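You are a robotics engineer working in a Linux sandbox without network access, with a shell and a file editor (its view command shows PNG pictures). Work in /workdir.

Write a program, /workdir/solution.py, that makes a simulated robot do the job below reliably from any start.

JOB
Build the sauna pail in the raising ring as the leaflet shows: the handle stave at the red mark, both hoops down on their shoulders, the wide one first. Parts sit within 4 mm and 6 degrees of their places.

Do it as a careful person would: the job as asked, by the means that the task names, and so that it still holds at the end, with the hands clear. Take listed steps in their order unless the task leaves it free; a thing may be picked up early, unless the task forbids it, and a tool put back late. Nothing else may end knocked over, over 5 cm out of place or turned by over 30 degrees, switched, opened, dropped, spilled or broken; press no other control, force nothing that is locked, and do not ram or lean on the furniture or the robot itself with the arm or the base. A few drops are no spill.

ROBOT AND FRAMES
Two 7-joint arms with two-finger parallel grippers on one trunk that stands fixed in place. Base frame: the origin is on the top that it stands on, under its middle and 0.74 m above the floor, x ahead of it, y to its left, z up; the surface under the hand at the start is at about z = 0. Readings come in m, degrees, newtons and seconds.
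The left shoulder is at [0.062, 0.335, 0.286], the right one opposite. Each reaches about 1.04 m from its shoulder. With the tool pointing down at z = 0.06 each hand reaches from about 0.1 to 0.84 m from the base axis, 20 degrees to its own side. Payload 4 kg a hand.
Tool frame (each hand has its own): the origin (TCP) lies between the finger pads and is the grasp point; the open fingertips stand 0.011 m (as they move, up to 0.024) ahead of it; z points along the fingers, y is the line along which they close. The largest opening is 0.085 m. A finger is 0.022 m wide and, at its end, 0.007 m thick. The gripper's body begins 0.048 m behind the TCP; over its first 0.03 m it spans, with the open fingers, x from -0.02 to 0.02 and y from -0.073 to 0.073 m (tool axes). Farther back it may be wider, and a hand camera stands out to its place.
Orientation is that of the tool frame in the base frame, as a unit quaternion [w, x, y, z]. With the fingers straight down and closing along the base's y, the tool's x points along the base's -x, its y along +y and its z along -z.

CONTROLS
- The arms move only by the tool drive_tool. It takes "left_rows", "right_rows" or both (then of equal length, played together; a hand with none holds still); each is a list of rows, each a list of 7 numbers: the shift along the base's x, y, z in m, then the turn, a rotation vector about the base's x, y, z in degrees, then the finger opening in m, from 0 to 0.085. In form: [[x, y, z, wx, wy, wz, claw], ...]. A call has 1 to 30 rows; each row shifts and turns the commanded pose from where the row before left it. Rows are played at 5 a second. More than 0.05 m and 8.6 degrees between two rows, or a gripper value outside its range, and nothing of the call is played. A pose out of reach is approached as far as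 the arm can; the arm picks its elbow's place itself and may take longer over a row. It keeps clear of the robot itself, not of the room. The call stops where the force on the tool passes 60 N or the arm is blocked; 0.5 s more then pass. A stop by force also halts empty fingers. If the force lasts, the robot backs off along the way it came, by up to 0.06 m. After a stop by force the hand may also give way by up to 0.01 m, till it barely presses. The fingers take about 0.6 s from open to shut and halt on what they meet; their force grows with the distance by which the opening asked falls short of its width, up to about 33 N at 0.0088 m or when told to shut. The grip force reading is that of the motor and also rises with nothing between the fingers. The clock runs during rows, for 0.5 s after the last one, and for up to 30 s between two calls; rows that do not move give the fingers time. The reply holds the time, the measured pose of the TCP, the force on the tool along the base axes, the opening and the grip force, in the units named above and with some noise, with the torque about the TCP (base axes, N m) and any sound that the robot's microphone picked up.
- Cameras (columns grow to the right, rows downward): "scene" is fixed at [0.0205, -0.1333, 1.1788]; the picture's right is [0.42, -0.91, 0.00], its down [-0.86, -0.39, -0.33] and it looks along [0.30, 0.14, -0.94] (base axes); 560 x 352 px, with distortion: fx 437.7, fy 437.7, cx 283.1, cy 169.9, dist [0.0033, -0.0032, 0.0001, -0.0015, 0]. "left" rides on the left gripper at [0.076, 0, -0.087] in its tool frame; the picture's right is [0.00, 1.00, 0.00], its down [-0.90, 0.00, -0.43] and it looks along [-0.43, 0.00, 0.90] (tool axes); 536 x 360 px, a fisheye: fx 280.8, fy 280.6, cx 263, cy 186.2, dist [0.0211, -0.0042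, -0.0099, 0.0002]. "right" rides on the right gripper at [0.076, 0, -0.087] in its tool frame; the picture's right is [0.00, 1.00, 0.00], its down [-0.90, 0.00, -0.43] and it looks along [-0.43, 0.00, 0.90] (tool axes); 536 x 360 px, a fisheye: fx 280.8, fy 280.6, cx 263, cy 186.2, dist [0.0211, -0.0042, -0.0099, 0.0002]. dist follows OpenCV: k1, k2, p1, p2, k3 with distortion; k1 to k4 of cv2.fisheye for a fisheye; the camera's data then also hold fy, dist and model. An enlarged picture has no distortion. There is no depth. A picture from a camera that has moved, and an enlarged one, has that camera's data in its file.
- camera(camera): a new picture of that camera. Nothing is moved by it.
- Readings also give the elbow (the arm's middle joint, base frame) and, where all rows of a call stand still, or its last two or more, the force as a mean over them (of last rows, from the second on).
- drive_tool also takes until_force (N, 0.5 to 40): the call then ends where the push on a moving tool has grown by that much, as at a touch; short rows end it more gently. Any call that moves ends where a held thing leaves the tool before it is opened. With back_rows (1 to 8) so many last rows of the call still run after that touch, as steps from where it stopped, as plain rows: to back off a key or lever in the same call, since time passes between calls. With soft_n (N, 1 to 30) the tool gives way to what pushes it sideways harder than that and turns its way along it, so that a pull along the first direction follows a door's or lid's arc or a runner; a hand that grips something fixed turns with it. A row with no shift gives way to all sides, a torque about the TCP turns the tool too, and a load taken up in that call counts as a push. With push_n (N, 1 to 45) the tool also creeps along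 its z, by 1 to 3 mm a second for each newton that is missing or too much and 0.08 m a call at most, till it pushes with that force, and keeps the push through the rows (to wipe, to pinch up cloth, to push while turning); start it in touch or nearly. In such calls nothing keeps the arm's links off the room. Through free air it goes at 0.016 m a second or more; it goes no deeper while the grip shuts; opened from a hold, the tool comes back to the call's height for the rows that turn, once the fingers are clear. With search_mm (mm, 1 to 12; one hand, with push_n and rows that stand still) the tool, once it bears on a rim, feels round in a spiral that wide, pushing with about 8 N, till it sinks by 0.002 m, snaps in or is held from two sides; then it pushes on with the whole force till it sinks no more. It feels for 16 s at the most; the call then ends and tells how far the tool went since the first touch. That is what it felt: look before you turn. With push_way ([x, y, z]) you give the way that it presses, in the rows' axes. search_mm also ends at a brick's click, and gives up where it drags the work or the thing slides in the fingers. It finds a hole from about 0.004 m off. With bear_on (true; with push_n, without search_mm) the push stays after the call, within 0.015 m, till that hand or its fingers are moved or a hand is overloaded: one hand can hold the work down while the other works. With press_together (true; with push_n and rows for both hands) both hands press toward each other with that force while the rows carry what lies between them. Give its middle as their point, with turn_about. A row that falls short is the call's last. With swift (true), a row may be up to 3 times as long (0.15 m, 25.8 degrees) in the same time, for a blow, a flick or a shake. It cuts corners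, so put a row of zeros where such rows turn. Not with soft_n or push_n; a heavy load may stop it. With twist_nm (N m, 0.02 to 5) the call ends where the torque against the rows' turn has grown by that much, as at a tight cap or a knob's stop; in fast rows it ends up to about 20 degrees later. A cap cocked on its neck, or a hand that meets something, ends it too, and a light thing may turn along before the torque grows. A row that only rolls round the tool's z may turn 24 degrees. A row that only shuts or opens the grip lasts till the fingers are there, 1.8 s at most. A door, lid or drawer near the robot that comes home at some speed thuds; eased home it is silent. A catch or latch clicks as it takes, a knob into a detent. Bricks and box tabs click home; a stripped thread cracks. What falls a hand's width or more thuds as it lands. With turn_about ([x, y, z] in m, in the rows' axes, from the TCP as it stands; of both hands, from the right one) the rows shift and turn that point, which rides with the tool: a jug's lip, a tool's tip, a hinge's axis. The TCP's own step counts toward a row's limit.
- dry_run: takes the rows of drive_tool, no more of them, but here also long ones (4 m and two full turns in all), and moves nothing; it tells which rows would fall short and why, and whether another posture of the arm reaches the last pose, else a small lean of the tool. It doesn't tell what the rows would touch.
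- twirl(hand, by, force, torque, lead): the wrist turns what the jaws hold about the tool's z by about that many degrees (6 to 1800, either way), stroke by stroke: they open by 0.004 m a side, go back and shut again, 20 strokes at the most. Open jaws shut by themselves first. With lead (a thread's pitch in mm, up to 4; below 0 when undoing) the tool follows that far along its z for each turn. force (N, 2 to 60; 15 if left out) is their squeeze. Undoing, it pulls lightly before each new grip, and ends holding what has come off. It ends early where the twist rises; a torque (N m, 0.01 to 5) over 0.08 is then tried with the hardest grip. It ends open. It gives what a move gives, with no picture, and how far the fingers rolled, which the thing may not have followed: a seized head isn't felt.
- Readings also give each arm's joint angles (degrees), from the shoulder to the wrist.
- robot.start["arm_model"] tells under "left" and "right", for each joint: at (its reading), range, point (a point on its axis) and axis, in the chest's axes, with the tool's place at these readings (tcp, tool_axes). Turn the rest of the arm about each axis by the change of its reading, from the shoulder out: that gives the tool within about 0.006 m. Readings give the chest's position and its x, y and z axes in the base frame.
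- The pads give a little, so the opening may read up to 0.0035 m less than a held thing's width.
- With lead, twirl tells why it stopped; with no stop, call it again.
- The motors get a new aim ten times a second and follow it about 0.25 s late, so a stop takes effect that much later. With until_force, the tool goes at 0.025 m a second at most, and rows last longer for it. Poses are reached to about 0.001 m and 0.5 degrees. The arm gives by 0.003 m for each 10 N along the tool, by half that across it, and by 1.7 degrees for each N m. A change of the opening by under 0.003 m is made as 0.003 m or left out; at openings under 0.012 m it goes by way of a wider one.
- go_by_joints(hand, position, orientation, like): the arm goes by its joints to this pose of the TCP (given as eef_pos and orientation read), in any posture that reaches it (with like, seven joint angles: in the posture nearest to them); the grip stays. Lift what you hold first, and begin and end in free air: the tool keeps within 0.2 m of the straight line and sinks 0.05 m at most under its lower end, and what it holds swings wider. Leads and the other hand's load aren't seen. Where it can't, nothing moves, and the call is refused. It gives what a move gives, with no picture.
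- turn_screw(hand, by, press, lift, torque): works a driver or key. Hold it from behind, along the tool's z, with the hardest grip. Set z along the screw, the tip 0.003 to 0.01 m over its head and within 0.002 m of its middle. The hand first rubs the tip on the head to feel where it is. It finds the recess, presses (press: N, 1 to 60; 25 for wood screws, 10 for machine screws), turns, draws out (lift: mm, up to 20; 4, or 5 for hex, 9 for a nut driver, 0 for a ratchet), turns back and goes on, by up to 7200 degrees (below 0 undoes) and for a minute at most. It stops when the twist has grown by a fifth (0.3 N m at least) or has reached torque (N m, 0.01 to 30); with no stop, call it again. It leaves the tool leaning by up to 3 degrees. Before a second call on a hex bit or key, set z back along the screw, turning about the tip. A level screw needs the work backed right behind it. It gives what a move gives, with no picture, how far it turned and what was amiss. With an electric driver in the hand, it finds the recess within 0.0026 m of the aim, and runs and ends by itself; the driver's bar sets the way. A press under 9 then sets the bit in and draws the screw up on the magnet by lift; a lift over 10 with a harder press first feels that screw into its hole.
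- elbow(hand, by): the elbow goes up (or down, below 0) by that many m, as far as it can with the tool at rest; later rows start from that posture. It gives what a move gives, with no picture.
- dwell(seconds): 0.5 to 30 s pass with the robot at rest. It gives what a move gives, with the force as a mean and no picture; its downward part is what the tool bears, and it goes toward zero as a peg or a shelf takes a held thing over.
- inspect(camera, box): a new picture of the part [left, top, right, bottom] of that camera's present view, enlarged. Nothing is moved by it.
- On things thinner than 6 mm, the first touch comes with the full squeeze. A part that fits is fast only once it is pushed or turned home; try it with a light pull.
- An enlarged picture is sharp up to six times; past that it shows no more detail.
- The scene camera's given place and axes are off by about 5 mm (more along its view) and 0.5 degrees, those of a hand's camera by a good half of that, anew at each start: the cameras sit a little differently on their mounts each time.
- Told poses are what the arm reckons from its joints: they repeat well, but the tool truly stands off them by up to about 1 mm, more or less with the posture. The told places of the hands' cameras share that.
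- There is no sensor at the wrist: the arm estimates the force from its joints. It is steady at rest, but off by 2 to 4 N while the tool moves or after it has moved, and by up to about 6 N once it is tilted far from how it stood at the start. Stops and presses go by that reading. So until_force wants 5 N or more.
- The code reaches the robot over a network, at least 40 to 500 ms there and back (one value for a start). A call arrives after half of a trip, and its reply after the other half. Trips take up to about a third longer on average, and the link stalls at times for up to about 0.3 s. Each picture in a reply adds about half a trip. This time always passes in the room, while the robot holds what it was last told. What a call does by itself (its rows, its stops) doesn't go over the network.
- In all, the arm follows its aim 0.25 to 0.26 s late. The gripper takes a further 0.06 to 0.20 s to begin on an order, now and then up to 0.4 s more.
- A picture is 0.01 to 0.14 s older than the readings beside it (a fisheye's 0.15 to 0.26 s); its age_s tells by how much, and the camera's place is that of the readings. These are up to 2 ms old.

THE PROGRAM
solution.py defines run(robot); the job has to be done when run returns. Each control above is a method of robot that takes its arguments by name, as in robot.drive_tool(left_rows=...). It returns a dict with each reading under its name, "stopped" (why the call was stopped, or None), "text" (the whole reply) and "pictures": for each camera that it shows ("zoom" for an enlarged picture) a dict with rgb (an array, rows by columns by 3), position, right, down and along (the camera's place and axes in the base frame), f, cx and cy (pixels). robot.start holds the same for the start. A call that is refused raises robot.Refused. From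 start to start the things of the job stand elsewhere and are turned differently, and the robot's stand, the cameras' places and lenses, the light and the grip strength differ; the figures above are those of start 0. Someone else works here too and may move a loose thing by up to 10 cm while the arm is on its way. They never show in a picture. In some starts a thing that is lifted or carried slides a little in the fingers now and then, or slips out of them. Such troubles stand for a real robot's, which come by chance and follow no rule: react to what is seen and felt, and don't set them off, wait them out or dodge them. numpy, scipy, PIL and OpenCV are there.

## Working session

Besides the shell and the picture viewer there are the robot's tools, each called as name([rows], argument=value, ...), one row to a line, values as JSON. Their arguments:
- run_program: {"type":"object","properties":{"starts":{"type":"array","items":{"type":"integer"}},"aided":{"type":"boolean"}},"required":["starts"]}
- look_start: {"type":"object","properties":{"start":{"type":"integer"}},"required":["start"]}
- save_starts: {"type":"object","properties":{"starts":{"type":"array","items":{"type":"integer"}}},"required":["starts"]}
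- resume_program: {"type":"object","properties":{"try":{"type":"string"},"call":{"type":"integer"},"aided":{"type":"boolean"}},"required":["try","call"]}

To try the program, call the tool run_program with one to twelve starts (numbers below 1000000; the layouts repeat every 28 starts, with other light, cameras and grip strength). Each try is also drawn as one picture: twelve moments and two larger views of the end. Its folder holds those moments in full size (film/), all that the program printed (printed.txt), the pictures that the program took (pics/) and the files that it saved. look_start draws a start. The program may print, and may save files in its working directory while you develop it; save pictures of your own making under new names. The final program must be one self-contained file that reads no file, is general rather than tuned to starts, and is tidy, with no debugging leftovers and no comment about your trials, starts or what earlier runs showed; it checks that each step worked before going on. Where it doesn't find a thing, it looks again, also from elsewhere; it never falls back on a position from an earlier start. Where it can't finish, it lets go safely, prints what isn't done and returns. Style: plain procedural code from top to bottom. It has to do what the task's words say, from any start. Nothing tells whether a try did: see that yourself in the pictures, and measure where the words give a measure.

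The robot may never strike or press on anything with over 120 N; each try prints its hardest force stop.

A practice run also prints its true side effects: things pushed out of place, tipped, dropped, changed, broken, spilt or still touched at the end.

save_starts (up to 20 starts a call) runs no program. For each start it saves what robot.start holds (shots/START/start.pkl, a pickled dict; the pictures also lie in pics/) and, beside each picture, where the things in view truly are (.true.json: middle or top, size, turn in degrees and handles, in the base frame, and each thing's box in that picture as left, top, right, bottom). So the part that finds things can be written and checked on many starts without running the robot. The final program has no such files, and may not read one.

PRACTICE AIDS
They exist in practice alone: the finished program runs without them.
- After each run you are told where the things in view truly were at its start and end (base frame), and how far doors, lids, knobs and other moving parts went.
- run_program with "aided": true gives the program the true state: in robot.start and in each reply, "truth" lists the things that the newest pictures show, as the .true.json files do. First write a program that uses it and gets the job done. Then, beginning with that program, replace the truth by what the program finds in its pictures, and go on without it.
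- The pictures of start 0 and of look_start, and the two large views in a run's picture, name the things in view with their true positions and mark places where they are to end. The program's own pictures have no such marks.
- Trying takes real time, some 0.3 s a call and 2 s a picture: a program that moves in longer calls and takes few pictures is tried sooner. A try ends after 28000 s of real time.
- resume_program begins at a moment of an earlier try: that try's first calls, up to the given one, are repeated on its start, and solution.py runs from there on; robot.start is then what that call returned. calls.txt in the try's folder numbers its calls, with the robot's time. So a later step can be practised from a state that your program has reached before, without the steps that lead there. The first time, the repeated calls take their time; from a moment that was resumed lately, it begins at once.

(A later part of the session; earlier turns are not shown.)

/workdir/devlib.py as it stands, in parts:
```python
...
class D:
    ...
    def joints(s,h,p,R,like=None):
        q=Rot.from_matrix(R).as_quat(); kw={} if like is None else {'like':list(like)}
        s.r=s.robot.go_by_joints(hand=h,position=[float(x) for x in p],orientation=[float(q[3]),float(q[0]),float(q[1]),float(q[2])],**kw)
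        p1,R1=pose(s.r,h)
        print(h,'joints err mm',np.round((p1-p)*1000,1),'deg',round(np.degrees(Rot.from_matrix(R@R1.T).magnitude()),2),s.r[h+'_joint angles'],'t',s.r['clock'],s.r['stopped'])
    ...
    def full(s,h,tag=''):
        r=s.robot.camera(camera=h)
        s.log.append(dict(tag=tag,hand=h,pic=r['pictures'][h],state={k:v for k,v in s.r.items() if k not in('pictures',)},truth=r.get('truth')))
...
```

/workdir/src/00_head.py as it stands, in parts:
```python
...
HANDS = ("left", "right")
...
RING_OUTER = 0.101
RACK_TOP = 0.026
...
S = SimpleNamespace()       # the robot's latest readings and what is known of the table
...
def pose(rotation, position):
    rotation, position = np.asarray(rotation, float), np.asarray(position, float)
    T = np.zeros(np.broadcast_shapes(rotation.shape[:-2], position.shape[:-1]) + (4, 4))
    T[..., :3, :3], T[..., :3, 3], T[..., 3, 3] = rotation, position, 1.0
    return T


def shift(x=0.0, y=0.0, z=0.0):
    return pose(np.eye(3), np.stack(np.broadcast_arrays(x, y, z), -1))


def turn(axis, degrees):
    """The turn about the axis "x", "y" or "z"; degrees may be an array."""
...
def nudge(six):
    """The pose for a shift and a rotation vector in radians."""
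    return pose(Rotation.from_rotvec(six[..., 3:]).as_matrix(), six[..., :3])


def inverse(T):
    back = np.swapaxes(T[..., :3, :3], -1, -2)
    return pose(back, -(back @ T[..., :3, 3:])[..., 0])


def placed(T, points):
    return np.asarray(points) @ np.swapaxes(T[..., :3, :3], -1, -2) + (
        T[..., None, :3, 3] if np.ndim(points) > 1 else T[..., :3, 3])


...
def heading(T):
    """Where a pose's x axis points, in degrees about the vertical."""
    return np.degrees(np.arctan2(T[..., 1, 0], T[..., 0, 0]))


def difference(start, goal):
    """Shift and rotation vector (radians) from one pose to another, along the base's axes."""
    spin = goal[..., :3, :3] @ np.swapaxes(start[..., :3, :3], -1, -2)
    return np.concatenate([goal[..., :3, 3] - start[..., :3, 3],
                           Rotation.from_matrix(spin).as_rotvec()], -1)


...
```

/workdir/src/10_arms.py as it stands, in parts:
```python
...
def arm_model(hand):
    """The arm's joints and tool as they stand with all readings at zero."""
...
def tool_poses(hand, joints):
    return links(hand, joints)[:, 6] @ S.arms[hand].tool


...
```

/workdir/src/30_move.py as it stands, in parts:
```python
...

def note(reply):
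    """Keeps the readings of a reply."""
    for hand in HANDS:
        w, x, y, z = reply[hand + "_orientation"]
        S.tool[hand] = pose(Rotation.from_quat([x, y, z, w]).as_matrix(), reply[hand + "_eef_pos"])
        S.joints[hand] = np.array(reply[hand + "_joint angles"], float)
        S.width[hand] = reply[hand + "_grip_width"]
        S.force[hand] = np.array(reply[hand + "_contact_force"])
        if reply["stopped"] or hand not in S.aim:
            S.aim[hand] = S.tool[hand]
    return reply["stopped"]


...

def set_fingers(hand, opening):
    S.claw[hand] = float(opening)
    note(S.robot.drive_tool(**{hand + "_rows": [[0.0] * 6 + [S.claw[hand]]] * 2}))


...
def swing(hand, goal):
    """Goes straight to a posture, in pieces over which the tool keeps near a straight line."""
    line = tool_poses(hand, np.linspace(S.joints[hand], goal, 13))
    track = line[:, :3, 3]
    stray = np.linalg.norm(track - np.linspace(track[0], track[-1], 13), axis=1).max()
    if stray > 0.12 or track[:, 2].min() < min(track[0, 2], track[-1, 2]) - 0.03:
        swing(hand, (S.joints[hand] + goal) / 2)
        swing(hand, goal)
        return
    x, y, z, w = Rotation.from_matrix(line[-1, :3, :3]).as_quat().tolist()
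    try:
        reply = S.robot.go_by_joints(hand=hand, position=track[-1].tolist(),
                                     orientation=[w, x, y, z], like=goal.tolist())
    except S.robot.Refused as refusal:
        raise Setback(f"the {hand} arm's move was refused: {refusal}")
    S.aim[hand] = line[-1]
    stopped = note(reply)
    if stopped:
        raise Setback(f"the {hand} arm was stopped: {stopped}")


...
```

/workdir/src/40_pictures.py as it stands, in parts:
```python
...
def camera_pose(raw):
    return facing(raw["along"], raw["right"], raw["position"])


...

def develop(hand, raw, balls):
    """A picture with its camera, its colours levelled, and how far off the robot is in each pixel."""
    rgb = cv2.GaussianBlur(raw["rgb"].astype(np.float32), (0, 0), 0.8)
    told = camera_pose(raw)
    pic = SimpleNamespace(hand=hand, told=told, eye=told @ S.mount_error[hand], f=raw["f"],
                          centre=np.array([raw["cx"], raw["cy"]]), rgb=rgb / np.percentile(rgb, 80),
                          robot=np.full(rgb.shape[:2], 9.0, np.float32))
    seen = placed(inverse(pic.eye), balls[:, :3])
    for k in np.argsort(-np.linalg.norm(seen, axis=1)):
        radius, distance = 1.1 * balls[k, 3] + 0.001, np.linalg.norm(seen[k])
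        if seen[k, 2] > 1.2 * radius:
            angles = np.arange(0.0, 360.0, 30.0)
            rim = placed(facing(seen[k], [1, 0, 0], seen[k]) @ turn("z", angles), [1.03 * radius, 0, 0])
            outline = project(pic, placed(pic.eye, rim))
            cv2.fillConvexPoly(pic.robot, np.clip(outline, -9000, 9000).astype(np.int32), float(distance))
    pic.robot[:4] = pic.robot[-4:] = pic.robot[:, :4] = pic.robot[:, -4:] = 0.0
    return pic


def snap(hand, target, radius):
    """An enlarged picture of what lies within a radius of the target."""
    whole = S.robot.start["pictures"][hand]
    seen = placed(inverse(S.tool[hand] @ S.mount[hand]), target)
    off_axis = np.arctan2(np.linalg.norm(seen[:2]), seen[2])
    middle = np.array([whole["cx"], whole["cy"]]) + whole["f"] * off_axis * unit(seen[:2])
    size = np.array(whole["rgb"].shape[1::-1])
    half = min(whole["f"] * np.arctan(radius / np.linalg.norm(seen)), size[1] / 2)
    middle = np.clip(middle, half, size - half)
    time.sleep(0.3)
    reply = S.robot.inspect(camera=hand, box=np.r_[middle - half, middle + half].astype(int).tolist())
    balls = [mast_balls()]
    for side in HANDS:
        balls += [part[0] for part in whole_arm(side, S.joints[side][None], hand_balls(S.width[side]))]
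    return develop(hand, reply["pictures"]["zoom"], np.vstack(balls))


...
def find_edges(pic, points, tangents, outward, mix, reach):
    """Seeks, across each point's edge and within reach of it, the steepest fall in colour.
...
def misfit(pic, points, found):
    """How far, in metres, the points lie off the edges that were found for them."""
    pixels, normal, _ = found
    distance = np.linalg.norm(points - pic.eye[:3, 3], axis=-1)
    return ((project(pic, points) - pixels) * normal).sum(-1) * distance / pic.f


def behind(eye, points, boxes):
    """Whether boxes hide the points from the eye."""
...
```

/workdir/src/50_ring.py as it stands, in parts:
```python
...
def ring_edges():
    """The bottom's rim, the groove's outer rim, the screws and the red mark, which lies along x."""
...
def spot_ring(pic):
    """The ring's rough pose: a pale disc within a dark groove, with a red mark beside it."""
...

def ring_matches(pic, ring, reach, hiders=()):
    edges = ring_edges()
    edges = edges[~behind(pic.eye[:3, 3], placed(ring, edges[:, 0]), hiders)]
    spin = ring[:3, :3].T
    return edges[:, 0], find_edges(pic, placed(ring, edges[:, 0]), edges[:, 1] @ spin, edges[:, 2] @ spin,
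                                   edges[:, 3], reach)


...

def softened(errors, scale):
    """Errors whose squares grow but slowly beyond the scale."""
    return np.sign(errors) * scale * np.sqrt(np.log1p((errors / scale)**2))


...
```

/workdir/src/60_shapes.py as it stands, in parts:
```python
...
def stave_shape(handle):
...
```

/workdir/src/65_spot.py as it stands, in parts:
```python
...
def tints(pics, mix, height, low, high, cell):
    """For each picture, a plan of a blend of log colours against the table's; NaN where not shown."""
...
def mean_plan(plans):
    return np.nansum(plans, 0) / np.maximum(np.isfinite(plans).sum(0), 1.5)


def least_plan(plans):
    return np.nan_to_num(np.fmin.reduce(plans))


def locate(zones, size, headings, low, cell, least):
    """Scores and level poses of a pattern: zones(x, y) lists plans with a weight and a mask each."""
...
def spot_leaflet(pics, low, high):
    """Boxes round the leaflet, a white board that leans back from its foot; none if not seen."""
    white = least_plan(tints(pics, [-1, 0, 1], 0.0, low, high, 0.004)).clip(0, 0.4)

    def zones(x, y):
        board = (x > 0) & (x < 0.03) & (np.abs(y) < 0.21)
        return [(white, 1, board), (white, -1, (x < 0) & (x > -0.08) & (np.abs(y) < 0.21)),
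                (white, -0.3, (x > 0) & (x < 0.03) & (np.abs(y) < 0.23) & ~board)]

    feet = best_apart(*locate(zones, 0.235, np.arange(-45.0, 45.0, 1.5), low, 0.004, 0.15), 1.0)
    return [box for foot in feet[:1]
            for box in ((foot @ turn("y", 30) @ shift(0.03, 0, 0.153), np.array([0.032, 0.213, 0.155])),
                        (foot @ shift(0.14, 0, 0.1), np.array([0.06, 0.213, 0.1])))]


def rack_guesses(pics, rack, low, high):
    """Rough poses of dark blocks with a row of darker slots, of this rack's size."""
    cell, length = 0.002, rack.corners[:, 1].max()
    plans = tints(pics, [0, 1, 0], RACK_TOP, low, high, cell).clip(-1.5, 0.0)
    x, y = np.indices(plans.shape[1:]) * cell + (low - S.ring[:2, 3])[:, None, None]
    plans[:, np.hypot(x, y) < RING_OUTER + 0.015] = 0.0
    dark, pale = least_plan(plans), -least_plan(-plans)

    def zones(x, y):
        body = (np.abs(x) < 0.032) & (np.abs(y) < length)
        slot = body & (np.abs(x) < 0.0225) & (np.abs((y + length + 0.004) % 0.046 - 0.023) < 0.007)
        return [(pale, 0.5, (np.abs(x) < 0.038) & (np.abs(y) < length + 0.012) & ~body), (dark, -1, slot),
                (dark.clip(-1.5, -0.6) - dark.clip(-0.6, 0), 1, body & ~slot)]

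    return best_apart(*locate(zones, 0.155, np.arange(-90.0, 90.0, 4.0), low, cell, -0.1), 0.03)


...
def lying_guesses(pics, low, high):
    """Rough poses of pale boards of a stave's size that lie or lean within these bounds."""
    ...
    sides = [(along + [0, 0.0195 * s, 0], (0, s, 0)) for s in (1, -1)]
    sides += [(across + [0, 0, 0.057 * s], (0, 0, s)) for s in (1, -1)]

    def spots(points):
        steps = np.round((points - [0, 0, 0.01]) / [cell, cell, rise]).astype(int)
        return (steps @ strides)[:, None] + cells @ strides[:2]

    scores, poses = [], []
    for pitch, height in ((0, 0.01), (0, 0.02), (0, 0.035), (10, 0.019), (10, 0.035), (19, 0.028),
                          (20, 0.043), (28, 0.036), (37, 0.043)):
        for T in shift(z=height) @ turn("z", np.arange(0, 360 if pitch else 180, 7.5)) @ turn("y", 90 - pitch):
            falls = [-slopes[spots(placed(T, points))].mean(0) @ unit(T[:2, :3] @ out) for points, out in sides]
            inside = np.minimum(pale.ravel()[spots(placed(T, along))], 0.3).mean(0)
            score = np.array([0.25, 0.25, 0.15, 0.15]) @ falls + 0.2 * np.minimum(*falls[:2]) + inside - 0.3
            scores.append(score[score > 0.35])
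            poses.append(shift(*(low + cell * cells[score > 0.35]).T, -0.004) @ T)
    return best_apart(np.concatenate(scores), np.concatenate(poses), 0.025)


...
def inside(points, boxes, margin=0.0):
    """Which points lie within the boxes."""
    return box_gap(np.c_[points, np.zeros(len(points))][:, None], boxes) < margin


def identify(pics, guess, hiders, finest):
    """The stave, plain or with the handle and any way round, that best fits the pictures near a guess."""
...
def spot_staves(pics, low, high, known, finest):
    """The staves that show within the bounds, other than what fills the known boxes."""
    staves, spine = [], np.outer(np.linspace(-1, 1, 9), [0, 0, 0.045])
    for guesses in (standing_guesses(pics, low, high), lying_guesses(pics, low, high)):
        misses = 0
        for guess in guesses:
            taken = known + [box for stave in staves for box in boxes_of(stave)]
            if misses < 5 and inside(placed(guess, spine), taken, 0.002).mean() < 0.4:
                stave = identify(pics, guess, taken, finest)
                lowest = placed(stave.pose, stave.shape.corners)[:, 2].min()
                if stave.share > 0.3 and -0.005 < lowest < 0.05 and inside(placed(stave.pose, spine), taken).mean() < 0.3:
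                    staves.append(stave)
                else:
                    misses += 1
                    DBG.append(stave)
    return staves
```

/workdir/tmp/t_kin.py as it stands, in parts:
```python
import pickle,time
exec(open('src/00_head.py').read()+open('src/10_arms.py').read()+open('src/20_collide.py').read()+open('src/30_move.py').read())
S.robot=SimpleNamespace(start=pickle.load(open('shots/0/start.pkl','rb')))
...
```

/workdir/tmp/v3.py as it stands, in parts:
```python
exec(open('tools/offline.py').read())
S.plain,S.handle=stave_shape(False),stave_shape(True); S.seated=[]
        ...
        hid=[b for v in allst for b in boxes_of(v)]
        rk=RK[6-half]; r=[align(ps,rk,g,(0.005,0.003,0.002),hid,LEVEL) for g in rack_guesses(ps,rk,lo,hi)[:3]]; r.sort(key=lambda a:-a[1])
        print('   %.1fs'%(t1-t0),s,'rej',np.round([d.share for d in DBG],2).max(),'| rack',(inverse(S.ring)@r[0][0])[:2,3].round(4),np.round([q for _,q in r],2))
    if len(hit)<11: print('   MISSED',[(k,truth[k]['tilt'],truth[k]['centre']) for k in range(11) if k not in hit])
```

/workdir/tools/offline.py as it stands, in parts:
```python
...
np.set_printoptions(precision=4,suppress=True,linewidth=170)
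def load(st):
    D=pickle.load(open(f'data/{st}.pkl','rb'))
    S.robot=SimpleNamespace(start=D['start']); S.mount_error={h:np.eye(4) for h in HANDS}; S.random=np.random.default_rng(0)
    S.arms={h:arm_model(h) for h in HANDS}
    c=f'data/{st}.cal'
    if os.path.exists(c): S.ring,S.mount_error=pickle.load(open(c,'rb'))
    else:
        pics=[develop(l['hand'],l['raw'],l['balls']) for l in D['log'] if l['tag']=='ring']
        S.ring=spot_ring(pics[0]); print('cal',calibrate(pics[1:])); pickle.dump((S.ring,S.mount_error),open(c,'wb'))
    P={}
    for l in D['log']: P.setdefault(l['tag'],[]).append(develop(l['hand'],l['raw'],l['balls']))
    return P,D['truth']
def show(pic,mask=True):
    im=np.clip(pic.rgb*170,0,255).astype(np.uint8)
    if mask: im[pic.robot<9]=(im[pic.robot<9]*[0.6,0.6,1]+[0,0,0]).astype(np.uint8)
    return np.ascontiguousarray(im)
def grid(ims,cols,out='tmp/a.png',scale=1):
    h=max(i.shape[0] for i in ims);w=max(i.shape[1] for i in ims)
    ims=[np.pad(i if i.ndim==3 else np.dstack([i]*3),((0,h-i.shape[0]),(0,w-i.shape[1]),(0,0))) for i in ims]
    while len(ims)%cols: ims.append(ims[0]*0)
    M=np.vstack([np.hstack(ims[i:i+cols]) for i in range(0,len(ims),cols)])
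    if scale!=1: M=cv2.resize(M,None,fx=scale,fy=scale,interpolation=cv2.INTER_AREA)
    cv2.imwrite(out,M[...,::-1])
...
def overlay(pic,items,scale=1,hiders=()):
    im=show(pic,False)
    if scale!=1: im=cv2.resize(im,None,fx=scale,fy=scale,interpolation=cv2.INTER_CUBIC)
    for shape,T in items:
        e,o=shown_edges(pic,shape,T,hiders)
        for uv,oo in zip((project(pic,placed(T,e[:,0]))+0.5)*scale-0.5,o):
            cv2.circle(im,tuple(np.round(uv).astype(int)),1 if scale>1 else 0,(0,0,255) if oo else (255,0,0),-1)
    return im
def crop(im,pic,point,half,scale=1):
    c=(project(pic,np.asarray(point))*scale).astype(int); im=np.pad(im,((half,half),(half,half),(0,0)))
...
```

```bash
cd /workdir && python3 - <<'E'
s=open('src/30_move.py').read()
a=s.index("def note(reply)"); b=s.index("def set_fingers")
s=s[:a]+'''def zero_shift(hand, readings):
    """How the errors in the joints' zeros displace the tool from its told pose."""
    true, told = tool_poses(hand, np.array([readings + S.zeros[hand], readings]))
    return true @ inverse(told)


def note(reply):
    """Keeps the readings of a reply; returns why the call was stopped, if it was."""
    S.reply = reply
    for hand in HANDS:
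        w, x, y, z = reply[hand + "_orientation"]
        readings = np.array(reply[hand + "_joint angles"], float)
        S.joints[hand] = readings + S.zeros[hand]
        S.tool[hand] = zero_shift(hand, readings) @ pose(Rotation.from_quat([x, y, z, w]).as_matrix(),
                                                         reply[hand + "_eef_pos"])
        S.width[hand] = reply[hand + "_grip_width"]
        S.force[hand] = np.array(reply[hand + "_contact_force"])
    return reply["stopped"]


def drive(hand, goal, step=0.02, **options):
    """Moves the tool along a straight line; returns why it was stopped, if it was."""
    way = difference(S.tool[hand], goal)
    way[3:] = np.degrees(way[3:])
    count = int(max(np.linalg.norm(way[:3]) / step, np.linalg.norm(way[3:]) / (250 * step))) + 1
    for done in range(0, count, 30):
        rows = [(way / count).tolist() + [S.claw[hand]]] * min(30, count - done)
        stopped = note(S.robot.drive_tool(**{hand + "_rows": rows}, **options))
        if stopped:
            return stopped
    return None


'''+s[b:]
s=s.replace("line = tool_poses(hand, np.linspace(S.joints[hand], goal, 13))","line = tool_poses(hand, np.linspace(S.joints[hand], goal, 13) - S.zeros[hand])")
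s=s.replace("like=goal.tolist())","like=(goal - S.zeros[hand]).tolist())").replace("    S.aim[hand] = line[-1]\n","")
open('src/30_move.py','w').write(s)

s=open('src/40_pictures.py').read()
s=s.replace('''def develop(hand, raw, balls):''','''def true_eye(pic):
    return zero_shift(pic.hand, pic.readings) @ pic.told @ S.mount_error[pic.hand]


def develop(hand, raw, readings, balls):''')
s=s.replace('''    told = camera_pose(raw)
    pic = SimpleNamespace(hand=hand, told=told, eye=told @ S.mount_error[hand], f=raw["f"],''','''    pic = SimpleNamespace(hand=hand, told=camera_pose(raw), readings=readings, f=raw["f"],''')
s=s.replace('''    seen = placed(inverse(pic.eye), balls[:, :3])''','''    pic.eye = true_eye(pic)
    seen = placed(inverse(pic.eye), balls[:, :3])''')
s=s.replace('''develop(hand, reply["pictures"]["zoom"], np.vstack(balls))''','''develop(hand, reply["pictures"]["zoom"], S.joints[hand] - S.zeros[hand], np.vstack(balls))''')
open('src/40_pictures.py','w').write(s)

s=open('src/50_ring.py').read()
a=s.index("def ring_matches"); b=s.index("def softened")
s=s[:a]+'''def ring_matches(pic, hiders=()):
    """Points on the ring and their edges in a picture, sought by shifting the ring till they agree."""
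    edges, ring = ring_edges(), S.ring
    edges = edges[~behind(pic.eye[:3, 3], placed(ring, edges[:, 0]), hiders)]
    for reach in (0.008, 0.005, 0.003, 0.0015):
        points, spin = placed(ring, edges[:, 0]), ring[:3, :3].T
        found = find_edges(pic, points, edges[:, 1] @ spin, edges[:, 2] @ spin, edges[:, 3], reach)
        weights = np.clip(found[2] / 0.08, 0, 1)
        step = least_squares(lambda v: np.r_[softened(misfit(pic, points + v, found) * weights, reach / 4), v / 3],
                             np.zeros(3), x_scale=0.001, max_nfev=6).x
        ring = shift(*step) @ ring
    return edges[:, 0], found, weights


def calibrate(pics):
    """Fits the ring's pose, the joints' zeros and the cameras' mounts to pictures of the ring.

    Returns how far the edges lie off in the end, as the median for the worse camera."""
    rough, matches = S.ring, [ring_matches(pic) for pic in pics]
    spread = np.r_[0.01, 0.01, 0.1, np.tile([0.002, 0.002, 0.004] + [0.004] * 3 + [0.12] * 7, 2)]

    def misfits(values):
        S.ring = shift(values[0], values[1]) @ rough @ turn("z", np.degrees(values[2]))
        for hand, part in zip(HANDS, values[3:].reshape(2, -1)):
            S.mount_error[hand], S.zeros[hand] = nudge(part[:6]), part[6:]
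        for pic in pics:
            pic.eye = true_eye(pic)
        return [misfit(pic, placed(S.ring, points), found) * weights
                for pic, (points, found, weights) in zip(pics, matches)]

    values = np.zeros(len(spread))
    for scale in (0.003, 0.0005):
        values = least_squares(lambda v: np.r_[softened(np.concatenate(misfits(v)), scale), 0.0015 * v / spread],
                               values, x_scale=spread, max_nfev=10).x
    errors = misfits(values)
    note(S.reply)
    return max(np.median([abs(e) for pic, some in zip(pics, errors) if pic.hand == hand for e in some if e])
               for hand in HANDS)


'''+s[b:]
open('src/50_ring.py','w').write(s)

s=open('tools/offline.py').read()
a=s.index("def load(st)"); b=s.index("def show")
s=s[:a]+'''def load(st):
    D=pickle.load(open(f'data/{st}.pkl','rb'))
    S.robot=SimpleNamespace(start=D['start']); S.mount_error={h:np.eye(4) for h in HANDS}; S.random=np.random.default_rng(0)
    S.zeros={h:np.zeros(7) for h in HANDS}; S.tool={};S.joints={};S.width={};S.force={}
    S.arms={h:arm_model(h) for h in HANDS}; note(D['start'])
    c=f'data/{st}.cal'; dv=lambda l:develop(l['hand'],l['raw'],l['joints'][l['hand']],l['balls'])
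    if os.path.exists(c): S.ring,S.mount_error,S.zeros=pickle.load(open(c,'rb'))
    else:
        pics=[dv(l) for l in D['log'] if l['tag'] in('ring','survey')]; t0=time.time()
        S.ring=spot_ring(pics[0]); print('cal',st,round(calibrate(pics)*1000,2),S.ring[:2,3],heading(S.ring).round(2),round(time.time()-t0,1)); pickle.dump((S.ring,S.mount_error,S.zeros),open(c,'wb'))
    P={}
    for l in D['log']: P.setdefault(l['tag'],[]).append(dv(l))
    return P,D['truth']
'''+s[b:]
open('tools/offline.py','w').write(s)

s=open('src/65_spot.py').read()
s=s.replace('''    white = least_plan(tints(pics, [-1, 0, 1], 0.0, low, high, 0.004)).clip(0, 0.4)
''','''    plans = tints(pics, [-1, 0, 1], 0.0, low, high, 0.004).clip(0, 0.4)
    white, always_white = mean_plan(plans), least_plan(plans)
''').replace('''        board = (x > 0) & (x < 0.03) & (np.abs(y) < 0.21)
        return [(white, 1, board), (white, -1, (x < 0) & (x > -0.08) & (np.abs(y) < 0.21)),
                (white, -0.3, (x > 0) & (x < 0.03) & (np.abs(y) < 0.23) & ~board)]''','''        board = (x > 0) & (x < 0.02) & (np.abs(y) < 0.21)
        return [(white, 1, board), (white, -1, (x < 0) & (x > -0.05) & (np.abs(y) < 0.21)),
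                (always_white, -0.3, (x > 0) & (x < 0.1) & (np.abs(np.abs(y) - 0.22) < 0.01)),
                (always_white, 0.3, (x > 0) & (x < 0.1) & (np.abs(np.abs(y) - 0.2) < 0.01))]''').replace("locate(zones, 0.235,","locate(zones, 0.25,")
s=s.replace('''    plans = tints(pics, [0, 1, 0], RACK_TOP, low, high, cell).clip(-1.5, 0.0)
    x, y = np.indices(plans.shape[1:]) * cell + (low - S.ring[:2, 3])[:, None, None]
    plans[:, np.hypot(x, y) < RING_OUTER + 0.015] = 0.0
    dark, pale = least_plan(plans), -least_plan(-plans)
''','''    plans = tints(pics, [0, 1, 0], RACK_TOP, low, high, cell).clip(-1.5, 0.0)
    dark, pale = least_plan(plans), -least_plan(-plans)
    x, y = np.indices(dark.shape) * cell + low[:, None, None]
    dark[inside(np.c_[x.ravel(), y.ravel(), np.full(x.size, 0.033)], covers, 0.003).reshape(x.shape)] = -0.6
    dark[np.hypot(x - S.ring[0, 3], y - S.ring[1, 3]) < RING_OUTER + 0.015] = 0.0
''').replace("def rack_guesses(pics, rack, low, high)","def rack_guesses(pics, rack, low, high, covers)")
open('src/65_spot.py','w').write(s)
s=open('tmp/v3.py').read()
s=s.replace("rack_guesses(ps,rk,lo,hi)[:3]]; r.sort(key=lambda a:-a[1])","rack_guesses(ps,rk,lo,hi,hid)[:3]]").replace(",'rej',np.round([d.share for d in DBG],2).max()","")
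open('tmp/v3.py','w').write(s)
E
rm data/*.cal; export OMP_NUM_THREADS=1; (python3 tmp/v3.py 0 > tmp/o0 2>&1 & python3 tmp/v3.py 1 > tmp/o1 2>&1; wait); cat tmp/o0 tmp/o1
```

```text
cal 0 0.34 [ 0.3203 -0.0596] -0.89 1.9
0 leaf [-0.001  0.   ]
   6.4s  1(2.3,0/0,q0.56) 2(2.5,0/0,q0.62) 3(2.3,1/0,q0.56) 5(1.1,94/95,q0.68) 4(1.8,94/95,q0.56) | rack [0.0142 0.2901] [0.27 0.13 0.13]
   7.9s  7(1.7,1/0,q0.60) 6(0.7,95/95,q0.54) 10(0.2,94/95,q0.65) 9(0.9,77/78,q0.75) 8(0.8,95/95,q0.53) | rack [ 0.0193 -0.29  ] [0.57 0.41 0.45]
   MISSED [(0, 95, [0.209, 0.355, 0.005])]
cal 2 0.37 [0.3199 0.1401] -0.77 1.8
2 leaf [ 0.002 -0.001]
   8.2s  2(1.3,0/0,q0.51) 5(1.6,0/0,q0.58) FALSE(q0.32 [0.52 0.33 0.1 ]) FALSE(q0.31 [0.08 0.29 0.11]) 4(1.1,95/95,q0.64) 1(1.6,64/64,q0.74) 3(1.5,95/95,q0.59) 0H(1.0,94/95,q0.73) FALSE(q0.32 [0.27 0.32 0.03]) | rack [0.0122 0.2907] [0.34 0.28 0.3 ]
   9.0s  7(0.8,86/87,q0.68) 10(1.0,95/95,q0.60) 9(0.5,94/95,q0.48) 6(0.4,95/95,q0.53) 8(1.0,80/81,q0.64) | rack [ 0.0212 -0.2899] [0.33 0.26 0.25]
cal 5 0.39 [ 0.2694 -0.109 ] -0.96 1.8
5 leaf [-0.002  0.001]
   7.3s  2(0.8,86/87,q0.77) 4(1.3,95/95,q0.54) 1(0.8,86/87,q0.74) 5(1.5,55/56,q0.68) 0H(0.5,95/95,q0.66) 3(1.3,69/69,q0.77) FALSE(q0.34 [ 0.25 -0.01  0.01]) FALSE(q0.38 [0.19 0.08 0.03]) | rack [0.011  0.2896] [0.39 0.33 0.27]
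   8.1s  8(1.0,0/0,q0.51) 10(2.7,95/95,q0.52) 6(1.2,95/95,q0.52) 7(0.8,85/86,q0.71) 9(1.2,94/95,q0.54) | rack [ 0.0212 -0.2897] [0.4  0.33 0.31]
cal 9 0.4 [ 0.3196 -0.0604] -0.88 1.7
9 leaf [0.001 0.001]
   7.3s  3(2.6,1/0,q0.56) 1(2.0,0/0,q0.61) 4(3.1,0/0,q0.52) FALSE(q0.35 [0.48 0.15 0.06]) 2(0.6,86/87,q0.80) 5(0.7,86/87,q0.70) 0H(0.7,95/95,q0.54) | rack [0.0121 0.2906] [0.32 0.37 0.38]
   7.8s  8(1.6,0/0,q0.59) 6(1.7,99/95,q0.44) 9(0.6,95/95,q0.56) 7(1.7,94/95,q0.50) 10(2.8,94/95,q0.48) | rack [ 0.0194 -0.2897] [0.47 0.34 0.34]
cal 12 0.33 [0.3204 0.1403] -0.94 1.7
12 leaf [-0.001  0.   ]
   7.4s  4(2.2,1/0,q0.49) FALSE(q0.43 [0.07 0.29 0.09]) 5(0.5,95/95,q0.67) 2(0.4,86/87,q0.66) 1(0.7,61/63,q0.62) 3(0.4,86/87,q0.67) 0H(0.5,95/95,q0.66) FALSE(q0.36 [0.17 0.43 0.03]) | rack [0.0116 0.2903] [0.32 0.26 0.25]
   8.0s  9(1.6,0/0,q0.61) 8(1.6,95/95,q0.63) 10(0.7,86/87,q0.70) 6(1.6,95/95,q0.68) 7(1.4,69/70,q0.81) | rack [ 0.0219 -0.29  ] [0.37 0.29 0.26]
cal 1 0.37 [0.2197 0.1899] -1.08 1.8
1 leaf [-0.001  0.001]
   5.9s  2(2.7,1/0,q0.47) 3(3.3,172/0,q0.45) 1(1.9,0/0,q0.52) 5(0.8,86/87,q0.70) 4(0.6,65/66,q0.63) 0H(0.6,94/95,q0.49) | rack [0.0131 0.291 ] [0.2  0.08 0.08]
   8.3s  9(1.8,0/0,q0.54) 10(1.7,1/0,q0.52) 7(1.0,95/95,q0.60) 6(1.6,95/95,q0.61) 8(0.9,95/95,q0.60) FALSE(q0.31 [0.22 0.05 0.02]) | rack [ 0.0221 -0.2894] [0.35 0.41 0.09]
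cal 4 0.41 [0.3195 0.1404] -1.44 1.9
4 leaf [ 0.001 -0.001]
   6.4s  4(2.3,1/0,q0.54) 3(1.3,95/95,q0.65) 1(1.4,95/95,q0.51) 2(1.9,54/55,q0.73) 0H(0.5,95/95,q0.61) 2(18.7,85/55,q0.39) | rack [0.0068 0.29  ] [0.34 0.26 0.3 ]
   8.6s  7(2.6,1/0,q0.48) 8(1.8,0/0,q0.55) 6(1.2,95/95,q0.64) 9(0.5,95/95,q0.60) 10(1.2,95/95,q0.54) FALSE(q0.33 [ 0.35 -0.31  0.03]) | rack [ 0.025  -0.2889] [0.28 0.24 0.18]
   MISSED [(5, 89, [0.301, 0.281, 0.017])]
cal 7 0.3 [ 0.3195 -0.0607] -0.77 1.8
7 leaf [0.002 0.   ]
   7.1s  3(2.6,1/0,q0.57) 5(1.6,94/95,q0.58) 4(2.1,95/95,q0.58) 1(2.0,85/86,q0.67) 2(2.0,94/95,q0.55) 0H(0.6,94/95,q0.56) | rack [0.0127 0.2905] [0.31 0.33 0.21]
   8.2s  8(1.6,0/0,q0.65) 7(2.1,1/0,q0.65) 6(2.0,95/95,q0.61) 10(2.3,95/95,q0.61) 9(2.6,95/95,q0.56) | rack [ 0.0207 -0.2895] [0.35 0.09 0.24]
cal 10 0.37 [0.3207 0.0397] 0.11 1.7
10 leaf [ 0.003 -0.002]
   6.4s  1(1.8,0/0,q0.54) 2(1.1,0/0,q0.56) 3(0.9,72/72,q0.72) 5(1.3,86/87,q0.79) 0H(0.6,94/95,q0.54) 4(0.6,68/69,q0.65) | rack [0.0138 0.2904] [0.32 0.28 0.27]
   7.5s  8(1.0,1/0,q0.58) 9(1.3,0/0,q0.54) 10(1.1,94/95,q0.67) 6(1.1,95/95,q0.61) 7(1.3,95/95,q0.52) FALSE(q0.38 [ 0.22 -0.34  0.03]) | rack [ 0.017  -0.2902] [0.34 0.27 0.13]
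cal 13 0.34 [0.2195 0.1896] -0.77 1.4
13 leaf [-0.001 -0.   ]
   6.2s  2(2.9,1/0,q0.53) 3(3.5,172/0,q0.48) 5(1.0,86/87,q0.62) 1(1.8,96/95,q0.64) 4(1.3,95/95,q0.57) 0H(2.8,86/86,q0.67) | rack [0.0092 0.2904] [0.24 0.12 0.08]
   7.4s  8(1.9,0/0,q0.61) 6(1.5,95/95,q0.57) 7(1.2,95/95,q0.53) 9(1.4,94/95,q0.59) 10(1.3,86/87,q0.66) | rack [ 0.0207 -0.29  ] [0.34 0.4  0.24]
```

```bash
cd /workdir && python3 - <<'E'
s=open('src/50_ring.py').read()
s=s.replace('''        step = least_squares(lambda v: np.r_[softened(misfit(pic, points + v, found) * weights, reach / 4), v / 3],
                             np.zeros(3), x_scale=0.001, max_nfev=6).x
        ring = shift(*step) @ ring
''','''
        def misfits(v):
            errors = misfit(pic, placed(ring @ shift(*v[:3]) @ turn("z", 600 * v[3]), edges[:, 0]), found)
            return np.r_[softened(errors * weights, reach / 3), v / 10]

        step = least_squares(misfits, np.zeros(4), x_scale=0.001, max_nfev=8).x
        ring = ring @ shift(*step[:3]) @ turn("z", 600 * step[3])
''').replace("(0.008, 0.005, 0.003, 0.0015)","(0.008, 0.005, 0.003, 0.002, 0.0015)")
open('src/50_ring.py','w').write(s)
s=open('src/65_spot.py').read()
s=s.replace('''    for pitch, height in ((0, 0.01), (0, 0.02), (0, 0.035), (10, 0.019), (10, 0.035), (19, 0.028),
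                          (20, 0.043), (28, 0.036), (37, 0.043)):
        for T in shift(z=height) @ turn("z", np.arange(0, 360 if pitch else 180, 7.5)) @ turn("y", 90 - pitch):''','''    for height, pitch, roll in ((0.01, 0, 0), (0.02, 0, 0), (0.035, 0, 0), (0.022, 0, 40), (0.019, 10, 0),
                                (0.035, 10, 0), (0.028, 19, 0), (0.043, 20, 0), (0.036, 28, 0), (0.043, 37, 0)):
        headings = turn("z", np.arange(0, 360 if pitch or roll else 180, 7.5))
        for T in shift(z=height) @ headings @ turn("y", 90 - pitch) @ turn("z", roll):''').replace("stave.share > 0.3 and","stave.share > 0.4 and")
open('src/65_spot.py','w').write(s)
E
cat > tmp/v12.py <<'E'
exec(open('tools/offline.py').read())
S.plain,S.handle=stave_shape(False),stave_shape(True); S.seated=[]
ims=[]
for st,k in ((0,0),(4,5)):
    P,truth=load(st); c=np.array(truth[k]['centre']); ps=P['survey'][:3]; DBG=[]
    g=lying_guesses(ps,c[:2]-0.05,c[:2]+0.05)
    vs=[identify(ps,T,[],0.002) for T in g[:3]]
    print([(v.share.round(2),v.shape is S.handle,v.pose[:3,3]-c,placed(v.pose,v.shape.corners)[:,2].min()) for v in vs])
    v=max(vs,key=lambda v:v.share)
    ims+=[crop(overlay(p,[(v.shape,v.pose)],3),p,c,200,3) for p in ps]+[cv2.resize(overlay(P['close%d'%k][0],[(v.shape,v.pose)]),(400,400))]
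grid(ims,4)
E
rm data/*.cal; python3 tmp/v12.py | sed 's/array//g; s/np.float64//g'
```

```text
cal 0 0.31 [ 0.321 -0.06 ] -0.06 2.0
[((0.54), True, ([0.0005, 0.0369, 0.0005]), (-0.0017850843949360987)), ((0.38), True, ([0.0001, 0.0383, 0.0105]), (-0.00242551442363698)), ((0.26), True, ([ 0.0044, -0.0355,  0.0143]), (-0.0018166067633562655))]
cal 4 0.37 [0.3198 0.1406] 0.07 1.8
[((0.67), False, ([-0.0006,  0.0007, -0.0005]), (-0.0006150556071978612)), ((0.33), False, ([ 0.0295, -0.0037, -0.0045]), (-0.006363837787826886)), ((0.17), True, ([0.0065, 0.0126, 0.0236]), (-0.02189392366572873))]
```

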